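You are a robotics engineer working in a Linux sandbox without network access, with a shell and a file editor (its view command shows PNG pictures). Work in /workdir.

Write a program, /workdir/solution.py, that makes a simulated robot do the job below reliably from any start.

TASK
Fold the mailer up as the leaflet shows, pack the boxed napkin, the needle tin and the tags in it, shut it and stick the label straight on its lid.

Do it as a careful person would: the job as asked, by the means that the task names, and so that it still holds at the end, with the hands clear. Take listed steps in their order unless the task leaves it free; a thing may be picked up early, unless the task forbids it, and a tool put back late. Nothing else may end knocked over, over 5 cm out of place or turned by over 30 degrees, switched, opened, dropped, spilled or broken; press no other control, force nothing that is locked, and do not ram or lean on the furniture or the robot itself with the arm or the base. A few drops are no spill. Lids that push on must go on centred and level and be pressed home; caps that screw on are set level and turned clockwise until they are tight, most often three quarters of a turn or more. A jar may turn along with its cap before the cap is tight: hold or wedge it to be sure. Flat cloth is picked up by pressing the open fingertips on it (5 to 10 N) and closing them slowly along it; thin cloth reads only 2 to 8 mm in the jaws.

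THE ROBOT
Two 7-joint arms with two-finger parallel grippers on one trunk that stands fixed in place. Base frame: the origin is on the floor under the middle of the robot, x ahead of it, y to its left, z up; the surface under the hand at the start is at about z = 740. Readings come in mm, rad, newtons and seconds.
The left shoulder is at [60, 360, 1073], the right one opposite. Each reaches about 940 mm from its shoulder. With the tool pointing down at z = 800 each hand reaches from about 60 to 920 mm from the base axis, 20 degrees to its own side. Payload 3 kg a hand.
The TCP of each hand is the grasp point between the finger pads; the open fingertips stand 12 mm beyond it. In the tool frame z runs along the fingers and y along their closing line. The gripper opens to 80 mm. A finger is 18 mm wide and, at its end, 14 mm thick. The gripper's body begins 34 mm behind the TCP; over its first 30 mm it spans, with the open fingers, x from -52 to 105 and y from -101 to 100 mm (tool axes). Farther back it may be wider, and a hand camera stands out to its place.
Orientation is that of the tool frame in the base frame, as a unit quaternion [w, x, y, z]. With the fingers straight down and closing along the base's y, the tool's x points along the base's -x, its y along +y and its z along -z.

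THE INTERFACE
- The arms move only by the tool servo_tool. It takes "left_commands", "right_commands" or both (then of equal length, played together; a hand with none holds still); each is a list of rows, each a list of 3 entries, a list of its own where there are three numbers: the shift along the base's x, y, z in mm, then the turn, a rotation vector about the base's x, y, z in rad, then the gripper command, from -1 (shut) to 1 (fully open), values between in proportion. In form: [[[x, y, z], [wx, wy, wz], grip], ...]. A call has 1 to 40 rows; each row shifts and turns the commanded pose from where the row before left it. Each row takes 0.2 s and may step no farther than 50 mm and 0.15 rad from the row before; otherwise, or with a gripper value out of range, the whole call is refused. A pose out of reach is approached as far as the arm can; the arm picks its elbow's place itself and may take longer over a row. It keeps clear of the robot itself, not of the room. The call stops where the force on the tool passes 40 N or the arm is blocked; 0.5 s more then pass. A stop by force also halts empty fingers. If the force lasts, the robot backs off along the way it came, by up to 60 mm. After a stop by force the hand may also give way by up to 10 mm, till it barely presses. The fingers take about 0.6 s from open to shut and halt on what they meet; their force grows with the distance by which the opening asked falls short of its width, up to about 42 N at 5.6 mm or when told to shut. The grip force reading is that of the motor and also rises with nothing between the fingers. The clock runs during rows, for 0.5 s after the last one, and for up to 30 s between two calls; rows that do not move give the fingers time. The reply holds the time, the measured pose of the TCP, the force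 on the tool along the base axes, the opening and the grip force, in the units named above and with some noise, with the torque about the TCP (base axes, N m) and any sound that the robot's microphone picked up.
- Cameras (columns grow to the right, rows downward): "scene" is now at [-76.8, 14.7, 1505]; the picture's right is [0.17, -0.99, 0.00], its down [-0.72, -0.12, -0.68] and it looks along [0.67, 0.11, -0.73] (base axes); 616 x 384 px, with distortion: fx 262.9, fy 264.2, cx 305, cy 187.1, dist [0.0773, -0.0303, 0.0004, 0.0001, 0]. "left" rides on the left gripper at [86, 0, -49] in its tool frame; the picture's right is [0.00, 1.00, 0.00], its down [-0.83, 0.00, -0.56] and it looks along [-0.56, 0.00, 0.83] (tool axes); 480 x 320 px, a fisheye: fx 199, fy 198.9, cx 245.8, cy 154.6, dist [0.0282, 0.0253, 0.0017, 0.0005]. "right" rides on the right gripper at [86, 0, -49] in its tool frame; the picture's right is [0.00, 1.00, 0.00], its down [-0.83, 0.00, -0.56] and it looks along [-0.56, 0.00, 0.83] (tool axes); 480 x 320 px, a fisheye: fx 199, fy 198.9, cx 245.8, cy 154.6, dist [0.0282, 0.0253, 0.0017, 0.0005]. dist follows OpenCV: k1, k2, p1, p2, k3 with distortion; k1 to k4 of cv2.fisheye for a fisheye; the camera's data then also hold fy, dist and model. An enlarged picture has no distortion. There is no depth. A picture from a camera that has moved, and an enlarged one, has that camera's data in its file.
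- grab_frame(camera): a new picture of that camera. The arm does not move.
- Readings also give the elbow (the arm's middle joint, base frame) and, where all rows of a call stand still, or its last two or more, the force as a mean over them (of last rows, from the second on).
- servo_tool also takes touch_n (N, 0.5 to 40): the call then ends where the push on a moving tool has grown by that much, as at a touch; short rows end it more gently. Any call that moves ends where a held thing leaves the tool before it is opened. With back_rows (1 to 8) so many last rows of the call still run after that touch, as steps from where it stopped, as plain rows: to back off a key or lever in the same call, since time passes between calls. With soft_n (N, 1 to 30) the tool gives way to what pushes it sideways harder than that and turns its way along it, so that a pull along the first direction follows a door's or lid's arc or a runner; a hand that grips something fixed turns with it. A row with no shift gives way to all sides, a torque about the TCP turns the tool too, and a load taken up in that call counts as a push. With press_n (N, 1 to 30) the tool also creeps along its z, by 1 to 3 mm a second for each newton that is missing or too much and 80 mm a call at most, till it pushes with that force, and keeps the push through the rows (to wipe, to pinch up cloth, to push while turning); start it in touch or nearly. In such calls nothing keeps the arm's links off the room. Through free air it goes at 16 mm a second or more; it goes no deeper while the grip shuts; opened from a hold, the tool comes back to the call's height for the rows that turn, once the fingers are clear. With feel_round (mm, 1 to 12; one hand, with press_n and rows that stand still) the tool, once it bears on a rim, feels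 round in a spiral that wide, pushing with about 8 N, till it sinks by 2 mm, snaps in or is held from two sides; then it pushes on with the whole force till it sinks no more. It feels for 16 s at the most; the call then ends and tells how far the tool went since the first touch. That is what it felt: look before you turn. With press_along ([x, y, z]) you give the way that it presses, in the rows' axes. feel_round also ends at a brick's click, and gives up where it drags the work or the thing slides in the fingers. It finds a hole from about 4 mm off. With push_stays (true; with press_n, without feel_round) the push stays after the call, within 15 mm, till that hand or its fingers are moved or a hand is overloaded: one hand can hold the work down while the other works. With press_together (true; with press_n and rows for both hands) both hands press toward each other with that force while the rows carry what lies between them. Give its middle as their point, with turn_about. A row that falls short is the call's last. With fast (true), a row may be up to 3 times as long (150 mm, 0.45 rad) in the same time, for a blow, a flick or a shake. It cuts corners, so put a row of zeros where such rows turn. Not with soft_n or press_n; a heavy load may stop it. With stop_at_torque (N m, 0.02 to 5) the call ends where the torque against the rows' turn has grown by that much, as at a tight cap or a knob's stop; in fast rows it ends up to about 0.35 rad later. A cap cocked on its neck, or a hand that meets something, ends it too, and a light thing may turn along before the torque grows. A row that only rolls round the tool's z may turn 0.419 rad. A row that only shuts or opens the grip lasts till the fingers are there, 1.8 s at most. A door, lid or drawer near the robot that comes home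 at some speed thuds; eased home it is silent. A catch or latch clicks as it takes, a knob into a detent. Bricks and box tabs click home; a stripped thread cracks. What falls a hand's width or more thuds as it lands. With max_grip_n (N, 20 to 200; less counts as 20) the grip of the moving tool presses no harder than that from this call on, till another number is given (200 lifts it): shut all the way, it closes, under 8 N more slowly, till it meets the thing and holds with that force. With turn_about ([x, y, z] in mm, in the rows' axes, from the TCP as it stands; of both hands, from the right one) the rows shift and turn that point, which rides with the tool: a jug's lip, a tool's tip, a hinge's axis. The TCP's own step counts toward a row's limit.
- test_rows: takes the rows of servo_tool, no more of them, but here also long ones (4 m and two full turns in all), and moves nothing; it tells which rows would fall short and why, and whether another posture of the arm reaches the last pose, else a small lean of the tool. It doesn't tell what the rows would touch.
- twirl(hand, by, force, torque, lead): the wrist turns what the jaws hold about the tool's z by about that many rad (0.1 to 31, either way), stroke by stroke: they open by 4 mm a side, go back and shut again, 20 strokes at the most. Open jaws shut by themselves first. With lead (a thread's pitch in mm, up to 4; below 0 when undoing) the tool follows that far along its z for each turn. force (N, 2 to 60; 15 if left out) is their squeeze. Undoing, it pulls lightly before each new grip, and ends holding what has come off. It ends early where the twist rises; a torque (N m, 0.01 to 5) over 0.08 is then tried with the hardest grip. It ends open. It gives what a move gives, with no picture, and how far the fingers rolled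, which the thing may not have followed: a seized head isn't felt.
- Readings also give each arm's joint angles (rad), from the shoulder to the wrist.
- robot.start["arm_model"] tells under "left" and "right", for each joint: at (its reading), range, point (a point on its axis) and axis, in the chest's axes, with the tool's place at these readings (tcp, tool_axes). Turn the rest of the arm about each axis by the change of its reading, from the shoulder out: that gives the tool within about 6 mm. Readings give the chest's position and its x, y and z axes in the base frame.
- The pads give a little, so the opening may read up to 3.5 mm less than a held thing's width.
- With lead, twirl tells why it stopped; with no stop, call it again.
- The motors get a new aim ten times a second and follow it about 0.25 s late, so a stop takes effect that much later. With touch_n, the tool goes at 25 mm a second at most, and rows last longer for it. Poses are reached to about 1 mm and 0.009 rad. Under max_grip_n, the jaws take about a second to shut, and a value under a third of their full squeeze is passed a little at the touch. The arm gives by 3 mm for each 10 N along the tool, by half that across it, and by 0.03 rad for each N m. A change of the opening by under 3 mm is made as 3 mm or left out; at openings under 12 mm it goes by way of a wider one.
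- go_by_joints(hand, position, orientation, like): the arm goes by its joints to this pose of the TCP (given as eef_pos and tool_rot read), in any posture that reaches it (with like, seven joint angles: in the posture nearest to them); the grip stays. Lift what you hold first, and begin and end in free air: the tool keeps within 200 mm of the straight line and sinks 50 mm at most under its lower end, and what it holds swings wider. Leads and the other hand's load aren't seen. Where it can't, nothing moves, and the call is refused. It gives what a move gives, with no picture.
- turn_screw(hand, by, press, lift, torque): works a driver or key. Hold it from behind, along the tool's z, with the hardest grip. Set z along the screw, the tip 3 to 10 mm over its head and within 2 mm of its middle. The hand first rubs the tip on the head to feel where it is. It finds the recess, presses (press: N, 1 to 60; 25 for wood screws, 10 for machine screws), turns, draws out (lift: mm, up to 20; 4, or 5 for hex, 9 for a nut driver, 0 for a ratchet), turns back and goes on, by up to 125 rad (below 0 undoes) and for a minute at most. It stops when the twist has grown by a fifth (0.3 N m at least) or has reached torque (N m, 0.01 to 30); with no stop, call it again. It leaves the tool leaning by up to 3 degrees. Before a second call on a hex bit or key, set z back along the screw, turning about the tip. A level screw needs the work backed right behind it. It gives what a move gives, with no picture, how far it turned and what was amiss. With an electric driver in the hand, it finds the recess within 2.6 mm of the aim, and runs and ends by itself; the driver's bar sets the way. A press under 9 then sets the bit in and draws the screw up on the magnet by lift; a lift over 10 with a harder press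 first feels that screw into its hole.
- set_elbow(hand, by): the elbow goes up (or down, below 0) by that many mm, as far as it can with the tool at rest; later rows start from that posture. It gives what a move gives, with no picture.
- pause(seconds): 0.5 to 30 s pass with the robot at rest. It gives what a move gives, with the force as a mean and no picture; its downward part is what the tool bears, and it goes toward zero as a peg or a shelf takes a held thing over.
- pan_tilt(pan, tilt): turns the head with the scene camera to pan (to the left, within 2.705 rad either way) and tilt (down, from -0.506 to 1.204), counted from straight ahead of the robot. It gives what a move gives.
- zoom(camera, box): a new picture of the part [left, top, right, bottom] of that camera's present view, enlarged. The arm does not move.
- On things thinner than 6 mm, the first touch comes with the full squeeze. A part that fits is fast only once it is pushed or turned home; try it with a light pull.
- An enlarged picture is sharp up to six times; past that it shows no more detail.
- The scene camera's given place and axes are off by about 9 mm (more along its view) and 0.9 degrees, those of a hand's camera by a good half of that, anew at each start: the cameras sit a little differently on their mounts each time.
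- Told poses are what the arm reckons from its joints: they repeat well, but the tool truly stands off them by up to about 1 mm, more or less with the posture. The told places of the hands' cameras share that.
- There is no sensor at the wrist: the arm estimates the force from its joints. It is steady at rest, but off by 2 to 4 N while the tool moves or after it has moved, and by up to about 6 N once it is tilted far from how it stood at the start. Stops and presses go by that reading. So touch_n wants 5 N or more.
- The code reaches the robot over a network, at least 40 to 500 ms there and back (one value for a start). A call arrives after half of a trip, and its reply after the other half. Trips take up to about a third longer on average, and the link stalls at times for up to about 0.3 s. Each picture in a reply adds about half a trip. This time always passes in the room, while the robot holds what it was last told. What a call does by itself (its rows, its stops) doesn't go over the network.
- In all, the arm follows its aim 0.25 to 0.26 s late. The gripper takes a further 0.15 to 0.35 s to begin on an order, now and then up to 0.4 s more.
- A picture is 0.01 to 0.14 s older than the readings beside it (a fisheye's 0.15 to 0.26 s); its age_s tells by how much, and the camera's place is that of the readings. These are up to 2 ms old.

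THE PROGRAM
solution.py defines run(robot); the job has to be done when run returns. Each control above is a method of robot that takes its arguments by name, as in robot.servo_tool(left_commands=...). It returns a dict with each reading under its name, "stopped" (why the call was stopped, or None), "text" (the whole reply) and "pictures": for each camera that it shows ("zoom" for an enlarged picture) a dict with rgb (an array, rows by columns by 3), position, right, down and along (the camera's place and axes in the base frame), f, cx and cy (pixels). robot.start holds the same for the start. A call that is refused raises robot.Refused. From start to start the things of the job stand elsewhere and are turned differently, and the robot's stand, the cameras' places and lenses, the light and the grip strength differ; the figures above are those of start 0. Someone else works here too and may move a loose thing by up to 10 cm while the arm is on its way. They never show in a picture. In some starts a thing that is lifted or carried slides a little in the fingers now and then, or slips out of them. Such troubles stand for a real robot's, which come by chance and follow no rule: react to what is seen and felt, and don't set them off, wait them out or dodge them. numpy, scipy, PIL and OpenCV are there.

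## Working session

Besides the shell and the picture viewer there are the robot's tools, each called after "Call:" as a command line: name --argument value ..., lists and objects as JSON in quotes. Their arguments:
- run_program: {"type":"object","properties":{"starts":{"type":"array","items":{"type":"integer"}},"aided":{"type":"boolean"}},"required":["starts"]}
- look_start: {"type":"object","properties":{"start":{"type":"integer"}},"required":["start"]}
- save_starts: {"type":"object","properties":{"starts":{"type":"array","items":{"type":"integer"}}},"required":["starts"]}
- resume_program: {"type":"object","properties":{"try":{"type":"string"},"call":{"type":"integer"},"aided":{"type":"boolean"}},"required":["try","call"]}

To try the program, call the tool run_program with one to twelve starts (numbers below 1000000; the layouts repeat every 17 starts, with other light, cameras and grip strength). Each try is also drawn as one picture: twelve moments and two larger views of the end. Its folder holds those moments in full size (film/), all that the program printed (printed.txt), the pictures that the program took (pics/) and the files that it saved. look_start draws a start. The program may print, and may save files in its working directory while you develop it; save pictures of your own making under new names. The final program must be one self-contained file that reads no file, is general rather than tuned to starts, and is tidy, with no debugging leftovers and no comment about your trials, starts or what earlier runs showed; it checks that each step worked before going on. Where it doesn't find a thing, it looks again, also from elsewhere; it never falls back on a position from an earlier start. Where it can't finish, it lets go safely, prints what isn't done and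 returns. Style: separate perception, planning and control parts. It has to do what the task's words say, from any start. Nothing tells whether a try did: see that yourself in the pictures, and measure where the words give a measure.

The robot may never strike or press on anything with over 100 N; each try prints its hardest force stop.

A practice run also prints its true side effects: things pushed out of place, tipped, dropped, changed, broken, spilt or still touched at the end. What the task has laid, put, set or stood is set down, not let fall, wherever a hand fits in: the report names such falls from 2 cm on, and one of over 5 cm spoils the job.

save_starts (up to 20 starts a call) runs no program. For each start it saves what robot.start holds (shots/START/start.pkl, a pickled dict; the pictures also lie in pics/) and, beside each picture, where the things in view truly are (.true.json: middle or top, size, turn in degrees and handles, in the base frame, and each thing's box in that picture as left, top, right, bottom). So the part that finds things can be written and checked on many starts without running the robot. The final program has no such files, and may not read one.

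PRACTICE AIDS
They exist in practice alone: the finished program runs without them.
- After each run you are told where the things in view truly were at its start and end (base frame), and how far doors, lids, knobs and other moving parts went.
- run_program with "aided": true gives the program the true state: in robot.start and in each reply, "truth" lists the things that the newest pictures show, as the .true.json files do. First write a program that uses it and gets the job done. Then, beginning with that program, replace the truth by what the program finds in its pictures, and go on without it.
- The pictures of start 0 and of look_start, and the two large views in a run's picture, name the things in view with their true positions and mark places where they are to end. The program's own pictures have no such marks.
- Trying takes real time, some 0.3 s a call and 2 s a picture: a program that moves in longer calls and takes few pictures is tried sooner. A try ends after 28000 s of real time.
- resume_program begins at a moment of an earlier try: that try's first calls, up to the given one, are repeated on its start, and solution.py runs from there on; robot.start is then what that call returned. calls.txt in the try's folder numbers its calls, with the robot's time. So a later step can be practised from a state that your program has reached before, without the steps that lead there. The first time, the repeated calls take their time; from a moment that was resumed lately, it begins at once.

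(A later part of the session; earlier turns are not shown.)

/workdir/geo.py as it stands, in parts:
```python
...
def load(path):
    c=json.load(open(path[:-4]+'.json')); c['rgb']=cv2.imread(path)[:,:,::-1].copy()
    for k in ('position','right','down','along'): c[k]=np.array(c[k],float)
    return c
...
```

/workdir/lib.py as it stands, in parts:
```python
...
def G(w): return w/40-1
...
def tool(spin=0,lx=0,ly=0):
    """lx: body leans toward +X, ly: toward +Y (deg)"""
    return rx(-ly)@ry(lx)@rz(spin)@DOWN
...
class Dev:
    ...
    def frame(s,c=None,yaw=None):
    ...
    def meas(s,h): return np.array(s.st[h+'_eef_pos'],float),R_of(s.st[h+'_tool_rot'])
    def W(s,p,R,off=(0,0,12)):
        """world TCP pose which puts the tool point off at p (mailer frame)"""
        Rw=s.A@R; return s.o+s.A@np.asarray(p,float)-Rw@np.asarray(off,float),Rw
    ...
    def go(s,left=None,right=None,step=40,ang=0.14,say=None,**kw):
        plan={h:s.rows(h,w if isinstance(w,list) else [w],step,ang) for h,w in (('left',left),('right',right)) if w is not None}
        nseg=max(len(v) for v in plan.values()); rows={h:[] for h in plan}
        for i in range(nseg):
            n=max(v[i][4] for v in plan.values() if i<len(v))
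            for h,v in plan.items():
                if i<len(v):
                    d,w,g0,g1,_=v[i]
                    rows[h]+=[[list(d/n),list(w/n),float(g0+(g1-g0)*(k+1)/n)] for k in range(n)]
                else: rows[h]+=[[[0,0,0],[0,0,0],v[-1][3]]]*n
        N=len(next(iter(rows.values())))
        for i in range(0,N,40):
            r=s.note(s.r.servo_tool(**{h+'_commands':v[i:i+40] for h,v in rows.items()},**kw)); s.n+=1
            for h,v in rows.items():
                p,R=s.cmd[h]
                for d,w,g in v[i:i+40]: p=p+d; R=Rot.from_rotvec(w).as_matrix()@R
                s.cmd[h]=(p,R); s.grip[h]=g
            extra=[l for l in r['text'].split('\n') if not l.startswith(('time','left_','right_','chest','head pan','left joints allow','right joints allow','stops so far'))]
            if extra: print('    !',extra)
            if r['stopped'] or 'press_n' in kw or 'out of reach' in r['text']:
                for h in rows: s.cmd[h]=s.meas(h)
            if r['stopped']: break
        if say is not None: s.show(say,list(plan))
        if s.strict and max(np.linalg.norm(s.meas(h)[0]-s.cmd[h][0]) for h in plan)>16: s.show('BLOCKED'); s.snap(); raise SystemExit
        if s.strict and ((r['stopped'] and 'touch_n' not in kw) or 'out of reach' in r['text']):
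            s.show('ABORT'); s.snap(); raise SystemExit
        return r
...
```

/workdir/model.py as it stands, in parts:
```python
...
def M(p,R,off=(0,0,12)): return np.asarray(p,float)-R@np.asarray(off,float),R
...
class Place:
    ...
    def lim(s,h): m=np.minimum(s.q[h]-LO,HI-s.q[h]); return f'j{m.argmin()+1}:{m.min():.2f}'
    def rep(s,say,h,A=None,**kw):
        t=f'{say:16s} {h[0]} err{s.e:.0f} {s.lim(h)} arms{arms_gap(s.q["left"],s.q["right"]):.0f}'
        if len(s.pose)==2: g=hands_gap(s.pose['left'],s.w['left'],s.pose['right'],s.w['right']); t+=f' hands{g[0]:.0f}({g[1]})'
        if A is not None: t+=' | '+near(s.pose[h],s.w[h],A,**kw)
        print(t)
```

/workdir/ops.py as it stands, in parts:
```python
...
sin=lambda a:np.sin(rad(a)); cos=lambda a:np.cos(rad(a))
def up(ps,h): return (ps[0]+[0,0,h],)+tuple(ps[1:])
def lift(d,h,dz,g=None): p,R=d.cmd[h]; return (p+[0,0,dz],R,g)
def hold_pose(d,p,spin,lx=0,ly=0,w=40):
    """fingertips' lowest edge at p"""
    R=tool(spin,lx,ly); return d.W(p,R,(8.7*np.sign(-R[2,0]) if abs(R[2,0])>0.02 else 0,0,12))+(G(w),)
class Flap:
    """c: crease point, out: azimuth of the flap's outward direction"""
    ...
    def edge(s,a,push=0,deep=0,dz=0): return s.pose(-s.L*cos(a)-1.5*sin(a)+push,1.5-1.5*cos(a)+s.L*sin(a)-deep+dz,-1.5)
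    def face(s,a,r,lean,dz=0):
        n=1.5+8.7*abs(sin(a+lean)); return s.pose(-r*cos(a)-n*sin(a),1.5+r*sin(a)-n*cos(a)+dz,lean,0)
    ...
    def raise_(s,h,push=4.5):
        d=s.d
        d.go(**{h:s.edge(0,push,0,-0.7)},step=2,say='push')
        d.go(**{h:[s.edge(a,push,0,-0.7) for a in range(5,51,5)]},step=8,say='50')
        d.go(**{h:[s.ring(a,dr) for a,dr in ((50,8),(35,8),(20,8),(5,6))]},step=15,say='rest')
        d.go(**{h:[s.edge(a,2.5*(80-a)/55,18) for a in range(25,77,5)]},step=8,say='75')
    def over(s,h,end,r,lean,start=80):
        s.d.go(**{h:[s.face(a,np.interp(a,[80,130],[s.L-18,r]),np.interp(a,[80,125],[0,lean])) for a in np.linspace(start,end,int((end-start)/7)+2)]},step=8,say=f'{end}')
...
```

```bash
cd /workdir && cat ops.py solution.py && cat runs/041_start13/calls.txt | cut -c1-200
```

```text
from lib import *
sin=lambda a:np.sin(rad(a)); cos=lambda a:np.cos(rad(a))
def up(ps,h): return (ps[0]+[0,0,h],)+tuple(ps[1:])
def lift(d,h,dz,g=None): p,R=d.cmd[h]; return (p+[0,0,dz],R,g)
def hold_pose(d,p,spin,lx=0,ly=0,w=40):
    """fingertips' lowest edge at p"""
    R=tool(spin,lx,ly); return d.W(p,R,(8.7*np.sign(-R[2,0]) if abs(R[2,0])>0.02 else 0,0,12))+(G(w),)
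class Flap:
    """c: crease point, out: azimuth of the flap's outward direction"""
    def __init__(s,d,c,out,L,w,spin=0): s.d=d; s.c=np.array([*c,0.]); s.Q=rz(out+90); s.L=L; s.w=w; s.spin=spin
    def pose(s,y,z,lean,edge=1):
        R=tool(s.spin,0,-lean); return s.d.W(s.c+s.Q@[0,y,z],s.Q@R,(-8.7*edge*cos(s.spin),0,12))+(G(s.w),)
    def edge(s,a,push=0,deep=0,dz=0): return s.pose(-s.L*cos(a)-1.5*sin(a)+push,1.5-1.5*cos(a)+s.L*sin(a)-deep+dz,-1.5)
    def face(s,a,r,lean,dz=0):
        n=1.5+8.7*abs(sin(a+lean)); return s.pose(-r*cos(a)-n*sin(a),1.5+r*sin(a)-n*cos(a)+dz,lean,0)
    def ring(s,a,dr): return s.pose(-(s.L+dr)*cos(a),(s.L+dr)*sin(a),-1.5)
    def raise_(s,h,push=4.5):
        d=s.d
        d.go(**{h:s.edge(0,push,0,-0.7)},step=2,say='push')
        d.go(**{h:[s.edge(a,push,0,-0.7) for a in range(5,51,5)]},step=8,say='50')
        d.go(**{h:[s.ring(a,dr) for a,dr in ((50,8),(35,8),(20,8),(5,6))]},step=15,say='rest')
        d.go(**{h:[s.edge(a,2.5*(80-a)/55,18) for a in range(25,77,5)]},step=8,say='75')
    def over(s,h,end,r,lean,start=80):
        s.d.go(**{h:[s.face(a,np.interp(a,[80,130],[s.L-18,r]),np.interp(a,[80,125],[0,lean])) for a in np.linspace(start,end,int((end-start)/7)+2)]},step=8,say=f'{end}')
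def handle(d):
    H=hold_pose(d,[55,0,3],90,25,0,50); f=Flap(d,(-158,0),180,65.5,44)
    d.go(right=[up(H,130),up(H,12)],left=[f.edge(0,-8,0,130),f.edge(0,-8,0,12)])
    d.go(right=up(H,-8),left=f.edge(0,-5,0,-0.7),step=2,say='down')
    f.raise_('left'); f.over('left',125,45,0); d.pause(3)
    d.go(left=[f.face(95,47,0),f.face(60,50,0),f.edge(60,-15,0,30)],step=12,say='back')
    P=lambda z,g:d.W([-161,0,z],tool(0))+(g,)
    d.go(left=[P(90,1),P(36,1)],say='straddle'); d.go(left=[P(36+k*0.7,G(w)) for k,w in enumerate((64,48,36,24,12,0))]+[P(40,-1)]*3,say='pinch')
    if d.st['left_grip_width']<0.8: raise SystemExit
    d.go(right=[lift(d,'right',15),lift(d,'right',140)],step=15,say='free')
def carry(d,h,x,y,yaw):
    p,R=d.cmd[h]; p=d.A.T@(p-d.o); R=d.A.T@R; o=d.o[:2].copy(); y0=np.degrees(np.arctan2(d.A[1,0],d.A[0,0])); wp=[]
    for t in np.linspace(0,1,8)[1:]:
        d.frame(o+(np.array([x,y])-o)*t,y0+(yaw-y0)*t); wp.append(d.W(p,R,(0,0,0)))
    d.go(**{h:wp},step=15,ang=0.06,say='carried')
    d.go(**{h:[lift(d,h,0,G(50))]*2+[lift(d,h,130)]},say='let go')
def run_stages(robot,stages,stop=None):
    d=Dev(robot); names=[n for n,_ in stages]
    if d.stage is None: d.frame()
    try:
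        for n,f in stages[names.index(d.stage)+1 if d.stage else 0:]:
            f(d); d.mark(n)
            if n==stop: break
        d.snap()
    except SystemExit: pass
def wings(d):
    d.frame(); H=hold_pose(d,[-45,175,3],-90,-25,0,40); f=Flap(d,(77,175),0,56,2)
    d.go(left=[up(H,130),up(H,12)],right=[f.edge(0,-8,0,130),f.edge(0,-8,0,12)])
    d.go(left=up(H,-7),right=f.edge(0,-5,0,-0.7),step=2,say='down')
    f.raise_('right'); f.over('right',170,38,25); d.go(right=f.face(175,38,25,-8),step=2,say='press')
    f=Flap(d,(-77,175),180,56,2)
    d.go(left=[lift(d,'left',15),f.edge(0,-8,0,60),f.edge(0,-8,0,12)]); d.go(left=f.edge(0,-5,0,-0.7),step=2,say='down')
    f.raise_('left'); f.over('left',170,38,25); d.pause(12,'held')
    g=Flap(d,(77,175),0,56,2)
    d.go(left=[f.face(a,40,25) for a in (150,130,110,90,75)],right=[g.face(a,40,25) for a in (150,130,110,90,75)],step=10)
    d.go(left=lift(d,'left',90),right=lift(d,'right',90),say='free')
def front(d):
    d.frame(); H=hold_pose(d,[0,35,3],-180,0,25,50); f=Flap(d,(0,-51.5),-90,65,44)
    d.go(left=[d.W([-60,100,150],tool(-135)),up(H,130),up(H,12)],right=[d.W([150,-60,150],tool(45)),f.edge(0,-8,0,130),f.edge(0,-8,0,12)])
    d.go(left=up(H,-8),right=f.edge(0,-5,0,-0.7),step=2,say='down')
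    f.raise_('right',6); f.over('right',168,36,25); d.go(right=f.face(172,32,25,-8),step=2,say='press')
    d.go(left=[lift(d,'left',15),lift(d,'left',110)])
def back(d):
    d.frame(); f=Flap(d,(0,51.5),90,224.5,44)
    d.go(left=[f.edge(0,-8,0,110),f.edge(0,-8,0,12)]); d.go(left=f.edge(0,-5,0,-0.7),step=2,say='down')
    d.go(left=f.edge(0,3.5,0,-0.7),step=2,say='push')
    d.go(left=[f.edge(a,3.5,0,-0.7) for a in range(3,37,3)],step=12,say='36')
    P=lambda R,e:f.pose(-R*cos(e),R*sin(e),-1.5)
    d.go(left=[f.edge(a,3.5,0,0.3) for a in range(33,-1,-3)],step=12,say='0')
    d.go(left=P(212,0.2),step=1.5,say='R212')
    d.go(left=[P(190,1),P(150,3)],step=6,say='R150')
    for e in (20,35,50,60):
        d.go(left=P(150-e*0.4,e),step=8,say=f'e{e}')
import sys; sys.path.insert(0,'/workdir')
from ops import *
def run(robot):
    run_stages(robot,[('handle',handle),('carry',lambda d:carry(d,'left',500,210,-90)),('wings',wings),('front',front),('back',back)])
1 4.6 s servo_tool
2 7.6 s servo_tool
3 9.5 s servo_tool
4 12.3 s servo_tool
5 15.0 s servo_tool
6 17.5 s servo_tool
7 21.4 s pause
8 24.5 s servo_tool
9 28.2 s servo_tool
10 32.1 s servo_tool
11 35.1 s servo_tool
12 36.5 s pause
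13 38.8 s servo_tool
14 41.3 s servo_tool
15 42.8 s pause
16 46.6 s servo_tool
17 49.5 s servo_tool
18 51.5 s servo_tool
19 54.4 s servo_tool
20 56.6 s servo_tool
21 60.0 s servo_tool
22 63.7 s servo_tool
23 65.8 s servo_tool
24 68.1 s servo_tool
25 70.6 s servo_tool
26 72.5 s servo_tool
27 75.4 s servo_tool
28 77.8 s servo_tool
29 81.1 s servo_tool
30 84.9 s servo_tool
31 97.8 s pause
32 100.9 s servo_tool
33 102.4 s servo_tool
34 103.8 s pause
35 108.1 s servo_tool
36 111.0 s servo_tool
37 113.4 s servo_tool
38 113.8 s grab_frame
39 114.4 s zoom
```

```bash
cd /workdir && ls runs/041_start13 runs/041_start13/pics view start0/pics shots/13 shots/13/pics && cat runs/041_start13/printed.txt | cut -c1-220 && cat model.py | head -120
```

```text
runs/041_start13:
calls.txt
film
film.png
pics
printed.txt
solution.py

runs/041_start13/pics:
056_scene.json
056_scene.png
057_zoom.json
057_zoom.png

shots/13:
pics
start.pkl

shots/13/pics:
000_left.json
000_left.png
000_left.true.json
000_right.json
000_right.png
000_right.true.json
000_scene.json
000_scene.png
000_scene.true.json

start0/pics:
000_left.json
000_left.png
000_right.json
000_right.png
000_scene.json
000_scene.png

view:
a.png
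all0.png
all1.png
b.png
layouts.png
s.png
down     t=50 | l lag(2,1,7) F(2,-8,16) w42 | r lag(0,-1,1) F(-2,0,2) w2 |  M(0,0,2) y-90 t0
push     t=52 | r lag(3,1,1) F(6,1,3) w2 |  M(0,1,2) y-90 t0
50       t=54 | r lag(2,1,2) F(2,0,2) w2 | rW=50 M(-1,1,2) y-90 t0
rest     t=57 | r lag(0,0,1) F(-2,1,0) w2 | rW=21 M(-1,1,2) y-90 t0
75       t=60 | r lag(0,0,1) F(0,1,2) w2 | rW=74 M(0,1,2) y-89 t0
170      t=64 | r lag(0,0,2) F(-2,-1,2) w2 | rW=166 M(0,1,2) y-89 t0
press    t=66 | r lag(1,0,9) F(3,-6,15) w2 | rW=172 M(0,1,2) y-89 t0
down     t=71 | l lag(1,0,1) F(1,0,3) w2 | lI=65 rW=172 M(-1,2,2) y-89 t0
push     t=72 | l lag(-6,1,1) F(-13,1,3) w2 | lI=65 rW=172 M(1,3,2) y-89 t0
50       t=75 | l lag(-1,0,2) F(-3,0,2) w2 | lI=65 lW=55 rW=172 M(3,3,2) y-89 t0
rest     t=78 | l lag(1,0,1) F(0,1,0) w2 | lI=65 lW=24 rW=172 M(2,3,2) y-89 t0
75       t=81 | l lag(0,-1,1) F(-2,1,2) w2 | lI=65 lW=77 rW=172 M(2,3,2) y-89 t0
170      t=85 | l lag(1,-1,1) F(0,-2,2) w2 | lW=169 rW=172 M(2,3,2) y-89 t0
held     t=98 | l lag(1,-1,1) F(0,-2,2) w2 | r lag(2,2,9) F(2,-1,14) w2 | lW=169 rW=172 M(2,3,2) y-89 t0
free     t=102 | l lag(1,0,0) F(0,1,0) w2 | r lag(0,0,0) F(-2,1,0) w2 | lI=65 lW=101 rW=104 M(1,3,2) y-89 t0
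== mark wings t=103.8 lI=65 lW=101 rW=104 M(1,3,2) y-89 t0
down     t=111 | l lag(1,0,8) F(0,-9,20) w50 | r lag(0,0,1) F(-1,0,1) w44 | rW=104 M(0,0,1) y-89 t0
    ! ['stopped in row 6 (left hand): the force on the tool passed its limit at 40 N (the readings are from after the stop); the commanded pose is now the measured one']
push     t=113 | r lag(0,0,0) F(-1,1,1) w44 | rW=104 M(0,3,1) y-89 t0
ABORT    t=113 | l lag(1,3,8) F(2,-3,4) w50 | r lag(0,0,0) F(-1,1,1) w44 | rW=104 M(0,3,1) y-89 t0
  snap : lW=101 rW=104 M(0,3,1) y-89 t0
"""offline model: arms (IK + spheres), hands (point clouds), card panels"""
import numpy as np, cv2
from lib import *
DH=[(0,333,0),(0,0,-90),(0,316,90),(82.5,0,90),(-82.5,384,-90),(0,0,90),(88,0,90)]
LO=np.array([-2.862,-1.728,-2.862,-3.037,-2.862,0.017,-2.862]); HI=np.array([2.862,1.728,2.862,-0.105,2.862,3.717,2.862])
J7={'left':-np.pi/4,'right':np.pi/4}
BASE={'left':np.array([60,360,740.]),'right':np.array([60,-360,740.])}
def std(q,h='left'):
    m=-1 if h=='left' else 1
    return np.array([m*q[0],q[1],m*q[2],-q[3],m*q[4],np.pi-q[5],m*q[6]+J7[h]])
RX=[rx(a) for _,_,a in DH]; TOOL={'left':rz(225),'right':rz(135)}
def Rz(t): c,s=np.cos(t),np.sin(t); return np.array([[c,-s,0],[s,c,0],[0,0,1.]])
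def fk(h,q):
    p=BASE[h].copy(); R=np.eye(3); out=[]
    for (a,d,_),X,t in zip(DH,RX,q):
        p=p+R[:,0]*a; R=R@X@Rz(t); p=p+R[:,2]*d; out.append((p,R))
    return out,(p+R[:,2]*207,R@TOOL[h])
HOME={'left':std([0.007,-0.014,-0.003,2.222,0,0.934,0.005]),'right':std([0.209,-0.012,0.075,2.042,0.003,1.114,0.284],'right')}
def ik(h,q,p,R,n=12):
    q=q.copy()
    for it in range(n):
        L,(tp,tR)=fk(h,q); e=np.r_[(p-tp)/300,Rot.from_matrix(R@tR.T).as_rotvec()]
        if np.abs(e).max()<5e-4: break
        J=np.array([np.r_[np.cross(Rj[:,2],tp-pj)/300,Rj[:,2]] for pj,Rj in L]).T; w=np.ones(7)
        for _ in range(3):
            Jw=J*w; dq=w*(Jw.T@np.linalg.solve(Jw@Jw.T+2e-3*np.eye(6),e)); bad=((q+dq>HI)|(q+dq<LO))&(w>0)
            if not bad.any(): break
            w[bad]=0
        q=np.clip(q+dq*min(1,0.3/np.abs(dq).max()),LO,HI)
    return q,np.linalg.norm(e[:3])*300+np.linalg.norm(e[3:])*100
def travel(h,q,wps):
    p,R=fk(h,q)[1]; worst=0; qs=[]
    for w in wps:
        v=Rot.from_matrix(w[1]@R.T).as_rotvec(); n=int(max(np.linalg.norm(w[0]-p)/50,np.linalg.norm(v)/0.2))+1
        for k in range(1,n+1):
            q,e=ik(h,q,p+(w[0]-p)*k/n,Rot.from_rotvec(v*k/n).as_matrix()@R); worst=max(worst,e)
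        p,R=w[0],w[1]; qs.append(q)
    return q,worst
SPH={0:[(0,-80,0,58),(0,-30,0,58),(0,0,-120,58),(0,0,-170,58)],1:[(0,0,30,58),(0,0,80,58),(0,-120,0,58),(0,-170,0,58)],2:[(0,0,-60,50),(0,0,-100,58),(80,60,0,55),(80,20,0,55)],
 3:[(0,0,20,55),(0,0,60,55),(-80,95,0,58),(-80,60,0,55)],4:[(0,55,0,50),(0,80,0,48),(0,0,-220,58),(0,45,-180,45),(0,65,-130,40),(0,75,-90,42),(0,80,-50,44)],
 5:[(0,0,0,50),(45,0,0,50),(88,35,0,46),(88,-10,0,46)],6:[(0,0,70,45),(20,40,80,25),(40,20,80,25),(40,60,85,20),(60,40,85,20)]}
def spheres(h,q):
    L,_=fk(h,q); return np.array([np.r_[L[i][0]+L[i][1]@np.array(s[:3],float),s[3]] for i in SPH for s in SPH[i]])
def hand_boxes(w):
    w=w/2; B={}
    for s,k in ((1,'+'),(-1,'-')):
        B['tip'+k]=(-8.7,8.7,*sorted((s*w,s*(w+14))),-6,12); B['fin'+k]=(-10,10,*sorted((s*(w+6),s*(w+20))),-15,-6); B['root'+k]=(-10.5,10.5,*sorted((s*(w+8),s*(w+25))),-34,-15)
    B['body']=(-23,23,-101,101,-50,-34); B['body2']=(-30,30,-101,101,-105,-50); B['bbox']=(-54,-28,-20,20,-84,-47); B['cam']=(77,110,-15,15,-85,-49); B['rod']=(30,80,-5,5,-100,-70); B['wrist']=(-40,40,-40,40,-220,-105)
    return B
def cloud(b,h=7):
    g=[np.linspace(b[2*i],b[2*i+1],max(2,int((b[2*i+1]-b[2*i])/h)+2)) for i in range(3)]
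    P=np.stack(np.meshgrid(*g,indexing='ij'),-1); m=np.ones(P.shape[:3],bool); m[1:-1,1:-1,1:-1]=False
    return P[m]
def sd_box(b,P):
    b=np.array(b,float); q=np.abs(P-(b[0::2]+b[1::2])/2)-(b[1::2]-b[0::2])/2
    return np.linalg.norm(np.maximum(q,0),axis=-1)+np.minimum(q.max(-1),0)
_C={}
def hand_cloud(w):
    w=round(w)
    if w not in _C: _C[w]={k:cloud(b,4 if k[:3] in('tip','fin') else 9) for k,b in hand_boxes(w).items()}
    return _C[w]
def panels(A):
    """A: crease angles by short name -> {name:(origin,R,polygon)} in the mailer frame"""
    g=lambda k:A.get(k,0); out={}
    def add(n,par,piv,ax,poly):
        o,R,_=out[par]; Q=Rot.from_rotvec(np.array(ax,float)*rad(g(n))).as_matrix(); pv=np.array([*piv,0.])
        out[n]=(o+R@(pv-Q@pv),R@Q,np.array(poly,float))
    out['base']=(np.array([0,0,1.5]),np.eye(3),np.array([(-88,-51.5),(88,-51.5),(88,51.5),(-88,51.5)]))
    add('F','base',(0,-51.5),(-1,0,0),[(-85,-116.5),(85,-116.5),(85,-51.5),(-85,-51.5)])
    add('B','base',(0,51.5),(1,0,0),[(-85,116.5),(85,116.5),(85,51.5),(-85,51.5)])
    add('Lid','B',(0,116.5),(1,0,0),[(-77,116.5),(77,116.5),(77,216.4),(-77,216.4)])
    add('Tuck','Lid',(0,216.4),(1,0,0),[(-73,216.4),(73,216.4),(73,256),(67,270),(53,276),(-53,276),(-67,270),(-73,256)])
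    for s,k in ((-1,'l'),(1,'r')):
        ax=(0,-s,0); m=lambda P,t=1:[(s*x,t*y) for x,y in P]; ear=[(85,54),(132,54),(132,98),(108,113.5),(85,113.5)]
        add(k+'fe','F',(s*85,0),ax,m(ear,-1)); add(k+'be','B',(s*85,0),ax,m(ear))
        add(k+'W','Lid',(s*77,0),ax,m([(77,119),(110,135),(133,160),(133,190),(77,210)]))
        add(k+'O','base',(s*88.2,0),ax,m([(88.2,-52),(153.5,-52),(153.5,52),(88.2,52)]))
        add(k+'T',k+'O',(s*153.5,0),ax,m([(153.5,-50),(160.3,-50),(160.3,50),(153.5,50)]))
        add(k+'I',k+'T',(s*160.3,0),ax,m([(160.3,-48),(223.5,-45),(223.5,45),(160.3,48)]))
    return out
def sd_panel(pan,P):
    o,R,poly=pan; q=(P-o)@R; a=poly; b=np.roll(poly,-1,0); e=b-a; n=np.stack([e[:,1],-e[:,0]],1); n/=np.linalg.norm(n,axis=1)[:,None]
    n*=np.sign(((a-poly.mean(0))*n).sum(1))[:,None]
    d2=(q[:,None,:2]*n-a*n).sum(-1).max(1); dz=np.abs(q[:,2])-1.5
    return np.hypot(np.maximum(d2,0),np.maximum(dz,0))+np.minimum(np.maximum(d2,dz),0)
def M(p,R,off=(0,0,12)): return np.asarray(p,float)-R@np.asarray(off,float),R
def near(pose,w,A,lim=8,skip=()):
    """hand parts near the card/table (mailer frame pose)"""
    p,R=pose[:2]; res={}; PN=panels(A)
    for k,C in hand_cloud(w).items():
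        P=C@R.T+p; k=k.rstrip('2')
        for n,dv in [('table',P[:,2].min())]+[(n,sd_panel(pn,P).min()) for n,pn in PN.items()]:
            if dv<lim and n not in skip: res[k+'/'+n]=min(res.get(k+'/'+n,99),dv)
    return ' '.join(f'{k}:{v:.0f}' for k,v in res.items())
def hands_gap(a,wa,b,wb):
    best=(999,'')
    for k,C in hand_cloud(wa).items():
        P=(C@a[1].T+a[0]-b[0])@b[1]
        for n,bx in hand_boxes(wb).items(): best=min(best,(sd_box(bx,P).min(),k+'/'+n))
    return best
def arms_gap(ql,qr):
    S={'left':spheres('left',ql),'right':spheres('right',qr)}; a,b=S['left'],S['right']
    g=(np.linalg.norm(a[:,None,:3]-b[None,:,:3],axis=-1)-a[:,None,3]-b[None,:,3]).min()
    for h,q,o in (('left',ql,'right'),('right',qr,'left')):
        p,R=fk(h,q)[1]; P=(S[o][:,:3]-p)@R
        for n,bx in hand_boxes(0).items():
            if n in('body2','cam','bbox'): g=min(g,(sd_box(bx,P)-S[o][:,3]).min())
    return g
class Place:
    def __init__(s,x,y,yaw): s.o=np.array([x,y,740.]); s.A=rz(yaw); s.q={h:HOME[h].copy() for h in HOME}; s.pose={}; s.w={}
    def w_(s,ps): return s.o+s.A@ps[0],s.A@ps[1]
    def go(s,h,*poses,w=None):
        s.q[h],e=travel(h,s.q[h],[s.w_(p) for p in poses]); s.pose[h]=poses[-1]
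        if w is not None: s.w[h]=w
        s.w.setdefault(h,0); s.e=e; return e
    def lim(s,h): m=np.minimum(s.q[h]-LO,HI-s.q[h]); return f'j{m.argmin()+1}:{m.min():.2f}'
    def rep(s,say,h,A=None,**kw):
        t=f'{say:16s} {h[0]} err{s.e:.0f} {s.lim(h)} arms{arms_gap(s.q["left"],s.q["right"]):.0f}'
        if len(s.pose)==2: g=hands_gap(s.pose['left'],s.w['left'],s.pose['right'],s.w['right']); t+=f' hands{g[0]:.0f}({g[1]})'
        if A is not None: t+=' | '+near(s.pose[h],s.w[h],A,**kw)
```

View /workdir/start0/pics/000_scene.png

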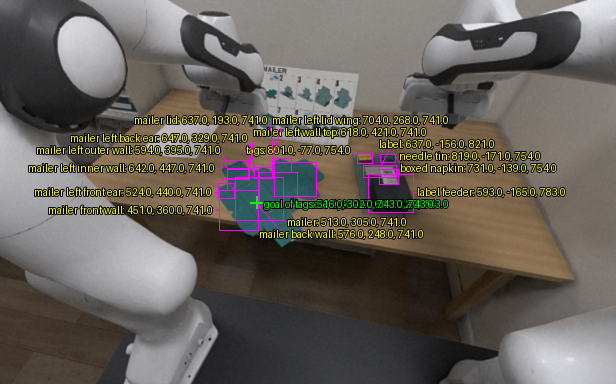

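```bash
cd /workdir && python3 - <<'E'
s=open('lib.py').read()
s=s.replace("""            if extra: print('    !',extra)
""","""            if extra: print('    !',extra)
            if not r['stopped'] and not kw:
                with open('/workdir/state/log.jsonl','a') as f: f.write(json.dumps({h:[np.asarray(x).tolist() for x in (s.cmd[h][0],s.cmd[h][1],*s.meas(h),r[h+'_ft_force'],r[h+'_wrist_torque'],r[h+'_joint angles'])] for h in ('left','right')})+'\\n')
""")
open('lib.py','w').write(s)
s=open('ops.py').read()
s=s.replace("def lift(d,h","def sh(d,ps,v): return (ps[0]+d.A@np.asarray(v,float),)+tuple(ps[1:])\ndef lift(d,h")
s=s.replace("""    d.go(left=up(H,-8),right=f.edge(0,-5,0,-0.7),step=2,say='down')
    f.raise_('right',6)""","""    d.go(left=[up(H,0),sh(d,H,(0,-4,-7))],right=f.edge(0,-5,0,-0.7),step=2,say='down')
    f.raise_('right',5)""")
open('ops.py','w').write(s)
E
python3 -c "
import pickle;s=pickle.load(open('/workdir/shots/13/start.pkl','rb'));print(s.keys())"
```

```text
dict_keys(['stopped', 'text', 'time', 'left_eef_pos', 'left_tool_rot', 'left_ft_force', 'left_wrist_torque', 'left_grip_width', 'left_finger_force', 'left_joint angles', 'left_elbow', 'right_eef_pos', 'right_tool_rot', 'right_ft_force', 'right_wrist_torque', 'right_grip_width', 'right_finger_force', 'right_joint angles', 'right_elbow', 'chest position', 'chest axes', 'head pan, tilt', 'pictures', 'arm_model'])
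```

Call:
resume_program --try "041_start13" --call 34 --aided true

```text
start 13: the program ran to its end; ended at 123 s after 8 calls; force stops 0; side effects: mailer is still touched; mailer front is still touched; picture: runs/042_start13/film.png
truly, at the start (base frame, mm): mailer middle [556.0, 215.0, 741.0], turned -70.0 degrees; boxed napkin middle [547.0, -271.0, 754.0], turned -108.0 degrees; mailer inside top [559.0, 216.0, 743.0], turned -70.0 degrees; needle tin middle [488.0, -198.0, 754.0], turned -115.0 degrees; tags middle [455.0, -288.0, 754.0], turned -106.0 degrees; label middle [636.0, -304.0, 821.0], turned -110.0 degrees; label feeder middle [679.0, -319.0, 783.0], turned -110.0 degrees; mailer back wall middle [635.0, 243.0, 741.0], turned to -0.0 degrees (shut 90.0, open 0.0); order board middle [589.0, -286.0, 743.0], turned -110.0 degrees; mailer right outer wall middle [596.0, 101.0, 741.0], turned to -0.0 degrees (shut 90.0, open 0.0); mailer front wall middle [477.0, 186.0, 741.0], turned to 0.0 degrees (shut 90.0, open 0.0); mailer right back ear middle [669.0, 141.0, 741.0], turned to 0.0 degrees (shut 90.0, open 0.0); mailer right front ear middle [514.0, 86.0, 741.0], turned to -0.0 degrees (shut 90.0, open 0.0); mailer right wall top middle [608.0, 67.0, 741.0], turned to -0.0 degrees (shut 90.0, open 0.0); mailer right inner wall middle [620.0, 34.0, 741.0], turned to -0.0 degrees (shut 90.0, open 0.0); mailer left outer wall middle [515.0, 329.0, 741.0], turned to -0.0 degrees (shut 90.0, open 0.0)
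truly, at the end (base frame, mm): mailer middle [507.0, 209.0, 741.0], turned -89.0 degrees; boxed napkin middle [547.0, -271.0, 754.0], turned -108.0 degrees; mailer inside top [511.0, 209.0, 743.0], turned -89.0 degrees; needle tin middle [488.0, -198.0, 754.0], turned -115.0 degrees; mailer front wall middle [439.0, 208.0, 769.0], turned to 58.9 degrees (shut 90.0, open 0.0); mailer back wall middle [591.0, 209.0, 741.0], turned to 0.0 degrees (shut 90.0, open 0.0); mailer left front ear middle [439.0, 315.0, 768.0], turned to 0.0 degrees (shut 90.0, open 0.0); mailer right front ear middle [441.0, 100.0, 768.0], turned to 0.1 degrees (shut 90.0, open 0.0); mailer right back ear middle [591.0, 102.0, 742.0], turned to 0.2 degrees (shut 90.0, open 0.0); mailer left back ear middle [589.0, 317.0, 742.0], turned to 0.2 degrees (shut 90.0, open 0.0); mailer right outer wall middle [509.0, 88.0, 742.0], turned to 0.2 degrees (shut 90.0, open 0.0); mailer left outer wall middle [506.0, 330.0, 742.0], turned to 0.4 degrees (shut 90.0, open 0.0); mailer lid middle [674.0, 210.0, 741.0], turned to -0.0 degrees (shut 90.0, open 0.0); mailer right lid wing middle [674.0, 139.0, 765.0], turned to 103.7 degrees (shut 90.0, open 0.0); mailer left lid wing middle [673.0, 283.0, 765.0], turned to 101.3 degrees (shut 90.0, open 0.0); mailer right wall top middle [509.0, 52.0, 742.0], turned to 0.0 degrees (shut 90.0, open 0.0)
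truly, parts that move: mailer back wall turns from 90 (shut) to 0 (open) degrees: -0 at the start, -0 to -0 on the way, 0 at the end; mailer right outer wall turns from 90 (shut) to 0 (open) degrees: -0 at the start, -0 to 0.2 on the way, 0.2 at the end; mailer front wall turns from 90 (shut) to 0 (open) degrees: 0 at the start, 0 to 58.9 on the way, 58.9 at the end; mailer right back ear turns from 90 (shut) to 0 (open) degrees: 0 at the start, 0 to 0.2 on the way, 0.2 at the end; mailer right front ear turns from 90 (shut) to 0 (open) degrees: -0 at the start, -0 to 0.1 on the way, 0.1 at the end; mailer right wall top turns from 90 (shut) to 0 (open) degrees: -0 at the start, -0 to -0 on the way, 0 at the end; mailer right inner wall turns from 90 (shut) to 0 (open) degrees: -0 at the start, -0 to -0 on the way, 0 at the end; mailer left outer wall turns from 90 (shut) to 0 (open) degrees: -0 at the start, -0 to 0.8 on the way, 0.4 at the end
down     t=111 | l lag(1,4,7) F(2,1,14) w50 | r lag(0,0,1) F(-1,0,1) w44 | rW=104 M(0,-1,1) y-89 t0
push     t=113 | r lag(0,-5,1) F(-1,-9,3) w44 | rW=104 M(0,0,1) y-89 t0
50       t=116 | r lag(1,0,1) F(-2,0,0) w44 | F=15 rW=104 M(0,0,1) y-89 t0
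rest     t=119 | r lag(0,0,1) F(-1,0,2) w44 | F=15 rW=104 M(0,0,1) y-89 t0
    ! ['right hand out of reach, approached as far as the arm can: row 11 (row 11: the arm would meet the other arm; short by 6.0 mm and 0.0 rad)']
75       t=122 | r lag(0,0,0) F(-2,-7,6) w44 | F=59 rW=104 M(-1,1,1) y-89 t0
ABORT    t=122 | l lag(0,5,7) F(0,7,12) w50 | r lag(0,0,0) F(-2,-7,6) w44 | F=59 rW=104 M(-1,1,1) y-89 t0
  snap : F=59 lW=101 rW=104 M(-1,1,1) y-89 t0
```

View /workdir/runs/042_start13/film.png

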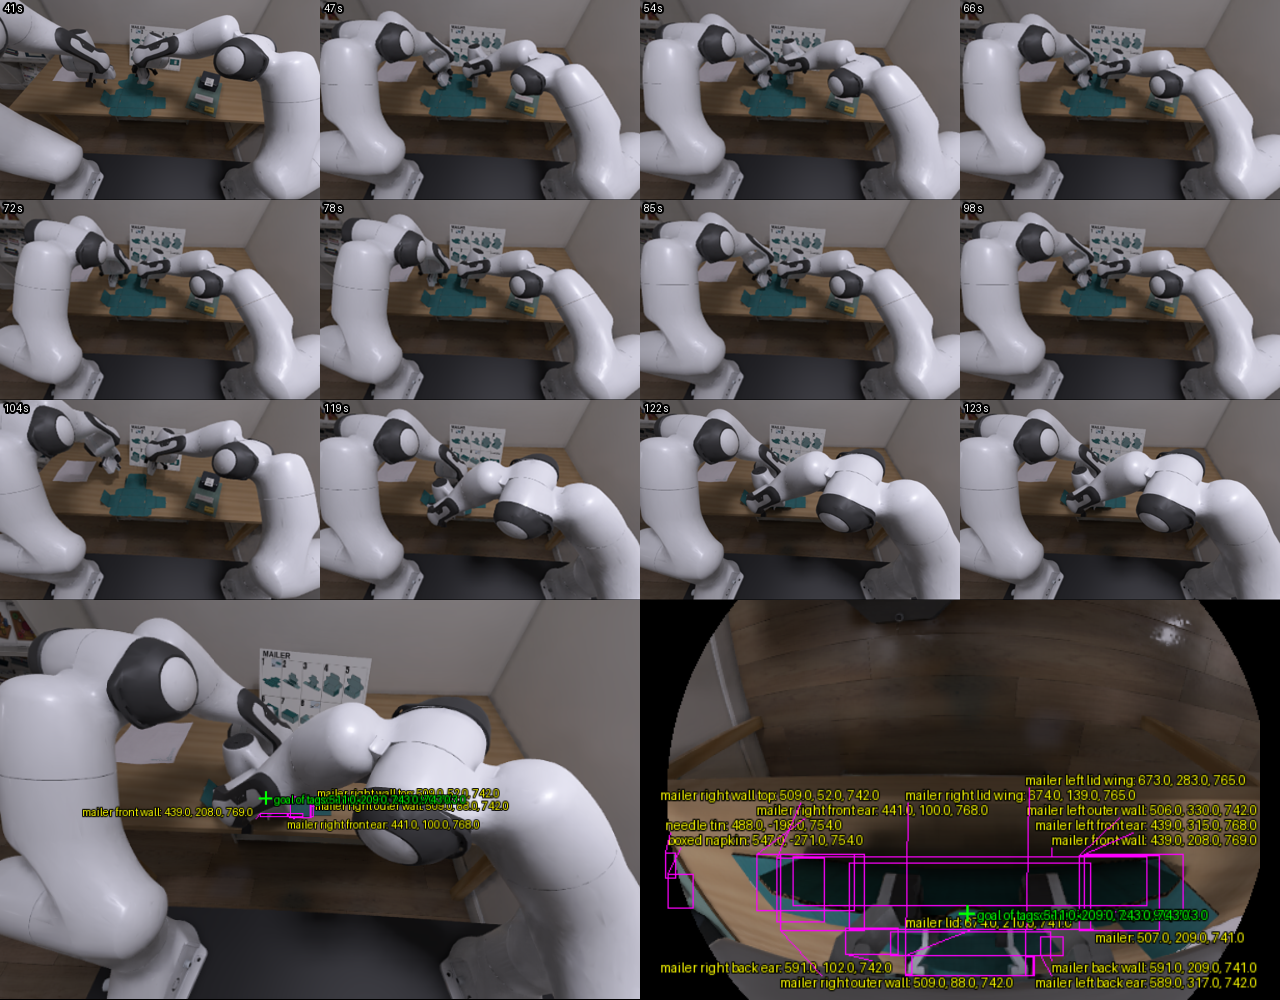

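```bash
cd /workdir && python3 - <<'E'
s=open('ops.py').read()
s+='''
def grab(d,h,sg,a=65,r=38):
    """pinch the standing inner wall (sg -1 left, +1 right) along its slope"""
    d.frame(); lean=sg*(90-a); R=tool(0,lean,0); c=np.array([sg*160.3,0,1.5]); u=np.array([sg*cos(a),0,sin(a)])
    P=lambda k,w:d.W(c+u*k,R,(0,0,0))+(G(w),)
    d.go(**{h:[up(P(r+50,50),50),P(r+50,50),P(r,50)]}); d.go(**{h:[P(r,0)]*4},say='pinch')
    if d.st[h+'_grip_width']<0.8: raise SystemExit
def carry(d,h,x,y,yaw):
    p,R=d.cmd[h]; p=d.A.T@(p-d.o); R=d.A.T@R; o=d.o[:2].copy(); y0=np.degrees(np.arctan2(d.A[1,0],d.A[0,0])); wp=[]
    for t in np.linspace(0,1,8)[1:]:
        d.frame(o+(np.array([x,y])-o)*t,y0+(yaw-y0)*t); wp.append(d.W(p,R,(0,0,0)))
    d.go(**{h:wp},step=15,ang=0.06,say='carried'); p,R=d.cmd[h]
    d.go(**{h:[lift(d,h,0,G(50))]*2+[(p-R[:,2]*50,R),(p-R[:,2]*50+[0,0,90],R)]},say='let go')
def turnB(d):
    d.go(right=(np.array([450,-50,950.]),d.cmd['right'][1]))
    grab(d,'left',-1); carry(d,'left',500,220,-35)
def front(d):
    d.frame(); H=hold_pose(d,[0,35,3],-180,0,25,50); f=Flap(d,(0,-51.5),-90,65,44)
    d.go(left=[d.W([-60,100,150],tool(-90)),up(H,130),up(H,12)],right=[d.W([50,-160,150],tool(0)),f.edge(0,-8,0,130),f.edge(0,-8,0,12)])
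    d.go(left=[up(H,0),sh(d,H,(0,-3,-8))],right=f.edge(0,-5,0,-0.7),step=2,say='down')
    f.raise_('right',6); f.over('right',168,36,25); d.go(right=f.face(172,32,25,-8),step=2,say='press')
    d.go(left=[lift(d,'left',15),lift(d,'left',110)])
'''
open('ops.py','w').write(s)
s=open('solution.py').read().replace("('front',front)","('turnB',turnB),('front',front)")
open('solution.py','w').write(s)
E
python3 - <<'E'
import sys; sys.path.insert(0,'/workdir')
from model import *
for (x,y,yaw) in ((500,220,-35),(580,220,-35),(500,220,-50),(500,220,-20)):
    P=Place(x,y,yaw); print(x,y,yaw)
    P.go('left',M([-60,100,150],tool(-90)),M([0,35,3],tool(-180,0,25)),w=50); print(P.e,P.lim('left'))
    for p,l in (([0,-125,0],0),([0,-72,45],0),([0,-30,35],-25),([0,-18,12],-25)):
        P.go('right',M(p,tool(0,0,l)),w=44); P.rep(str(p),'right')
E
```

```text
500 220 -35
0.034695227610232096 j4:0.76
[0, -125, 0]     r err0 j2:1.01 arms88 hands82(bbox/bbox)
[0, -72, 45]     r err0 j2:0.99 arms27 hands37(bbox/bbox)
[0, -30, 35]     r err0 j6:0.63 arms29 hands29(bbox/bbox)
[0, -18, 12]     r err0 j6:0.63 arms29 hands8(bbox/bbox)
580 220 -35
0.022747126723053165 j2:1.00
[0, -125, 0]     r err0 j2:0.90 arms88 hands82(bbox/bbox)
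[0, -72, 45]     r err0 j2:0.86 arms27 hands37(bbox/bbox)
[0, -30, 35]     r err0 j6:0.75 arms29 hands29(bbox/bbox)
[0, -18, 12]     r err0 j2:0.75 arms29 hands8(bbox/bbox)
500 220 -50
0.021411070050812137 j4:0.84
[0, -125, 0]     r err0 j2:1.00 arms88 hands82(bbox/bbox)
[0, -72, 45]     r err0 j2:0.99 arms27 hands37(bbox/bbox)
[0, -30, 35]     r err0 j6:0.67 arms29 hands29(bbox/bbox)
[0, -18, 12]     r err0 j6:0.67 arms29 hands8(bbox/bbox)
500 220 -20
0.06829448073224263 j4:0.68
[0, -125, 0]     r err0 j2:0.99 arms88 hands82(bbox/bbox)
[0, -72, 45]     r err0 j2:0.98 arms27 hands37(bbox/bbox)
[0, -30, 35]     r err0 j6:0.67 arms29 hands29(bbox/bbox)
[0, -18, 12]     r err0 j6:0.66 arms29 hands8(bbox/bbox)
```

Call:
resume_program --try "041_start13" --call 34 --aided true

```text
start 13: the program ran to its end; ended at 127 s after 9 calls; force stops 0; side effects: none; picture: runs/043_start13/film.png
truly, at the start (base frame, mm): mailer middle [556.0, 215.0, 741.0], turned -70.0 degrees; boxed napkin middle [547.0, -271.0, 754.0], turned -108.0 degrees; mailer inside top [559.0, 216.0, 743.0], turned -70.0 degrees; needle tin middle [488.0, -198.0, 754.0], turned -115.0 degrees; tags middle [455.0, -288.0, 754.0], turned -106.0 degrees; label middle [636.0, -304.0, 821.0], turned -110.0 degrees; label feeder middle [679.0, -319.0, 783.0], turned -110.0 degrees; mailer back wall middle [635.0, 243.0, 741.0], turned to -0.0 degrees (shut 90.0, open 0.0); order board middle [589.0, -286.0, 743.0], turned -110.0 degrees; mailer right outer wall middle [596.0, 101.0, 741.0], turned to -0.0 degrees (shut 90.0, open 0.0); mailer front wall middle [477.0, 186.0, 741.0], turned to 0.0 degrees (shut 90.0, open 0.0); mailer right back ear middle [669.0, 141.0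, 741.0], turned to 0.0 degrees (shut 90.0, open 0.0); mailer right front ear middle [514.0, 86.0, 741.0], turned to -0.0 degrees (shut 90.0, open 0.0); mailer right wall top middle [608.0, 67.0, 741.0], turned to -0.0 degrees (shut 90.0, open 0.0); mailer right inner wall middle [620.0, 34.0, 741.0], turned to -0.0 degrees (shut 90.0, open 0.0); mailer left outer wall middle [515.0, 329.0, 741.0], turned to -0.0 degrees (shut 90.0, open 0.0)
truly, at the end (base frame, mm): mailer middle [500.0, 219.0, 742.0], turned -35.0 degrees; boxed napkin middle [547.0, -271.0, 754.0], turned -108.0 degrees; mailer inside top [502.0, 222.0, 743.0], turned -35.0 degrees; needle tin middle [488.0, -198.0, 754.0], turned -115.0 degrees; tags middle [455.0, -288.0, 754.0], turned -106.0 degrees; label middle [636.0, -304.0, 821.0], turned -110.0 degrees; mailer left inner wall middle [358.0, 318.0, 771.0], turned to 64.0 degrees (shut 90.0, open 0.0); mailer left back ear middle [459.0, 348.0, 742.0], turned to 0.1 degrees (shut 90.0, open 0.0); mailer left outer wall middle [401.0, 288.0, 742.0], turned to 0.6 degrees (shut 90.0, open 0.0); mailer left wall top middle [371.0, 308.0, 742.0], turned to 0.7 degrees (shut 90.0, open 0.0); mailer left lid wing middle [536.0, 396.0, 765.0], turned to 101.2 degrees (shut 90.0, open 0.0); mailer back wall middle [548.0, 288.0, 742.0], turned to -0.1 degrees (shut 90.0, open 0.0); mailer right front ear middle [541.0, 89.0, 742.0], turned to 0.2 degrees (shut 90.0, open 0.0); mailer left front ear middle [364.0, 213.0, 742.0], turned to 0.0 degrees (shut 90.0, open 0.0); mailer front wall middle [452.0, 150.0, 742.0], turned to 0.3 degrees (shut 90.0, open 0.0); mailer lid middle [595.0, 355.0, 742.0], turned to 0.1 degrees (shut 90.0, open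 0.0)
truly, parts that move: mailer back wall turns from 90 (shut) to 0 (open) degrees: -0 at the start, -0.1 to -0 on the way, -0.1 at the end; mailer right outer wall turns from 90 (shut) to 0 (open) degrees: -0 at the start, -0 to -0 on the way, -0 at the end; mailer front wall turns from 90 (shut) to 0 (open) degrees: 0 at the start, 0 to 0.3 on the way, 0.3 at the end; mailer right back ear turns from 90 (shut) to 0 (open) degrees: 0 at the start, 0 to 0.2 on the way, 0.2 at the end; mailer right front ear turns from 90 (shut) to 0 (open) degrees: -0 at the start, -0 to 0.2 on the way, 0.2 at the end; mailer right wall top turns from 90 (shut) to 0 (open) degrees: -0 at the start, -0 to -0 on the way, 0 at the end; mailer right inner wall turns from 90 (shut) to 0 (open) degrees: -0 at the start, -0 to -0 on the way, 0 at the end; mailer left outer wall turns from 90 (shut) to 0 (open) degrees: -0 at the start, -0 to 0.6 on the way, 0.6 at the end
pinch    t=113 | l lag(1,1,0) F(1,-2,1) w3 | lI=64 lW=101 M(0,-1,2) y-89 t0
carried  t=118 | l lag(1,0,0) F(0,3,0) w3 | lI=64 lW=101 M(1,-1,2) y-35 t0
let go   t=122 | l lag(1,-1,0) F(1,0,0) w50 | lI=64 lW=101 M(1,-1,2) y-35 t0
== mark turnB t=123.0 lI=64 lW=101 M(1,-1,2) y-35 t0
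    ! ['left hand out of reach, approached as far as the arm can: row 8 (row 8: joint 5, 6 at its end (1 is at the shoulder); short by 15.0 mm and 0.14 rad)']
ABORT    t=126 | l lag(0,0,0) F(-1,1,-1) w50 | r lag(0,0,0) F(0,1,0) w2 | lI=64 lW=101 M(0,0,2) y-35 t0
  snap : lI=64 lW=101 M(0,0,2) y-35 t0
```

```bash
cd /workdir && python3 - <<'E'
import json,numpy as np
np.set_printoptions(precision=2,suppress=True,linewidth=200)
for l in open('state/log.jsonl').readlines()[-7:]:
    r=json.loads(l); print(np.array(r['left'][2]),np.array(r['left'][6]),np.array(r['right'][6]))
import pickle
s=pickle.load(open('shots/13/start.pkl','rb')); print(s['arm_model']['left'])
E
```

```text
[538.7 208.3 757.7] [ 0.17  0.62  0.1   2.04  0.08  0.9  -2.92] [ 1.23  0.77 -0.24  1.7   0.29  0.73  0.82]
[677.2 310.3 878.3] [-0.01  0.48  0.01  1.93  0.61  0.82 -2.02] [-0.03 -0.03  0.67  2.5   0.79  0.53 -1.6 ]
[503.9 383.8 775.6] [ 0.04  0.4  -0.15  2.42  0.99  0.6  -1.  ] [-0.03 -0.03  0.67  2.5   0.78  0.53 -1.59]
[503.8 383.6 775.8] [ 0.04  0.4  -0.15  2.43  0.99  0.6  -1.  ] [-0.03 -0.03  0.67  2.5   0.78  0.53 -1.59]
[356.2 320.1 776.2] [ 0.18  0.2  -0.    2.79  2.52  0.3  -1.36] [-0.03 -0.03  0.67  2.5   0.78  0.53 -1.59]
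[338.9 331.7 911.6] [ 1.2  -0.7  -0.92  2.97  1.95 -0.45 -0.83] [-0.03 -0.03  0.67  2.5   0.78  0.53 -1.59]
[437.4 332.2 907.7] [ 2.11 -0.35 -2.01  2.31  2.85 -0.57 -2.82] [ 0.2   0.21  0.56  2.32 -0.04  0.53 -0.38]
{'at': [0.24592, 0.03211, 0.08378, 2.12651, -0.00332, 0.98332, 0.33144], 'range': [[-2.86234, 2.86234], [-1.72788, 1.72788], [-2.86234, 2.86234], [0.10472, 3.03687], [-2.86234, 2.86234], [-0.57596, 3.12414], [-3.64774, 2.07694]], 'point': [[60.0, 360.0, 0.0], [60.0, 360.0, 0.0], [69.8, 357.5, 315.8], [147.9, 330.8, 313.2], [493.4, 212.3, 169.0], [493.4, 212.3, 169.0], [576.6, 183.6, 62.0]], 'axis': [[0.0, 0.0, -1.0], [0.2434, 0.9699, 0.0], [-0.0311, 0.0078, -0.9995], [0.3236, 0.9462, -0.0027], [-0.787, 0.2707, 0.5544], [0.3253, 0.9456, 0.0001], [0.0001, -0.0001, 1.0]], 'slides': [False, False, False, False, False, False, False], 'tcp': [576.6, 183.7, -38.0], 'tool_axes': [[-1.0, -0.0002, 0.0001], [-0.0002, 1.0, 0.0001], [-0.0001, 0.0001, -1.0]]}
```

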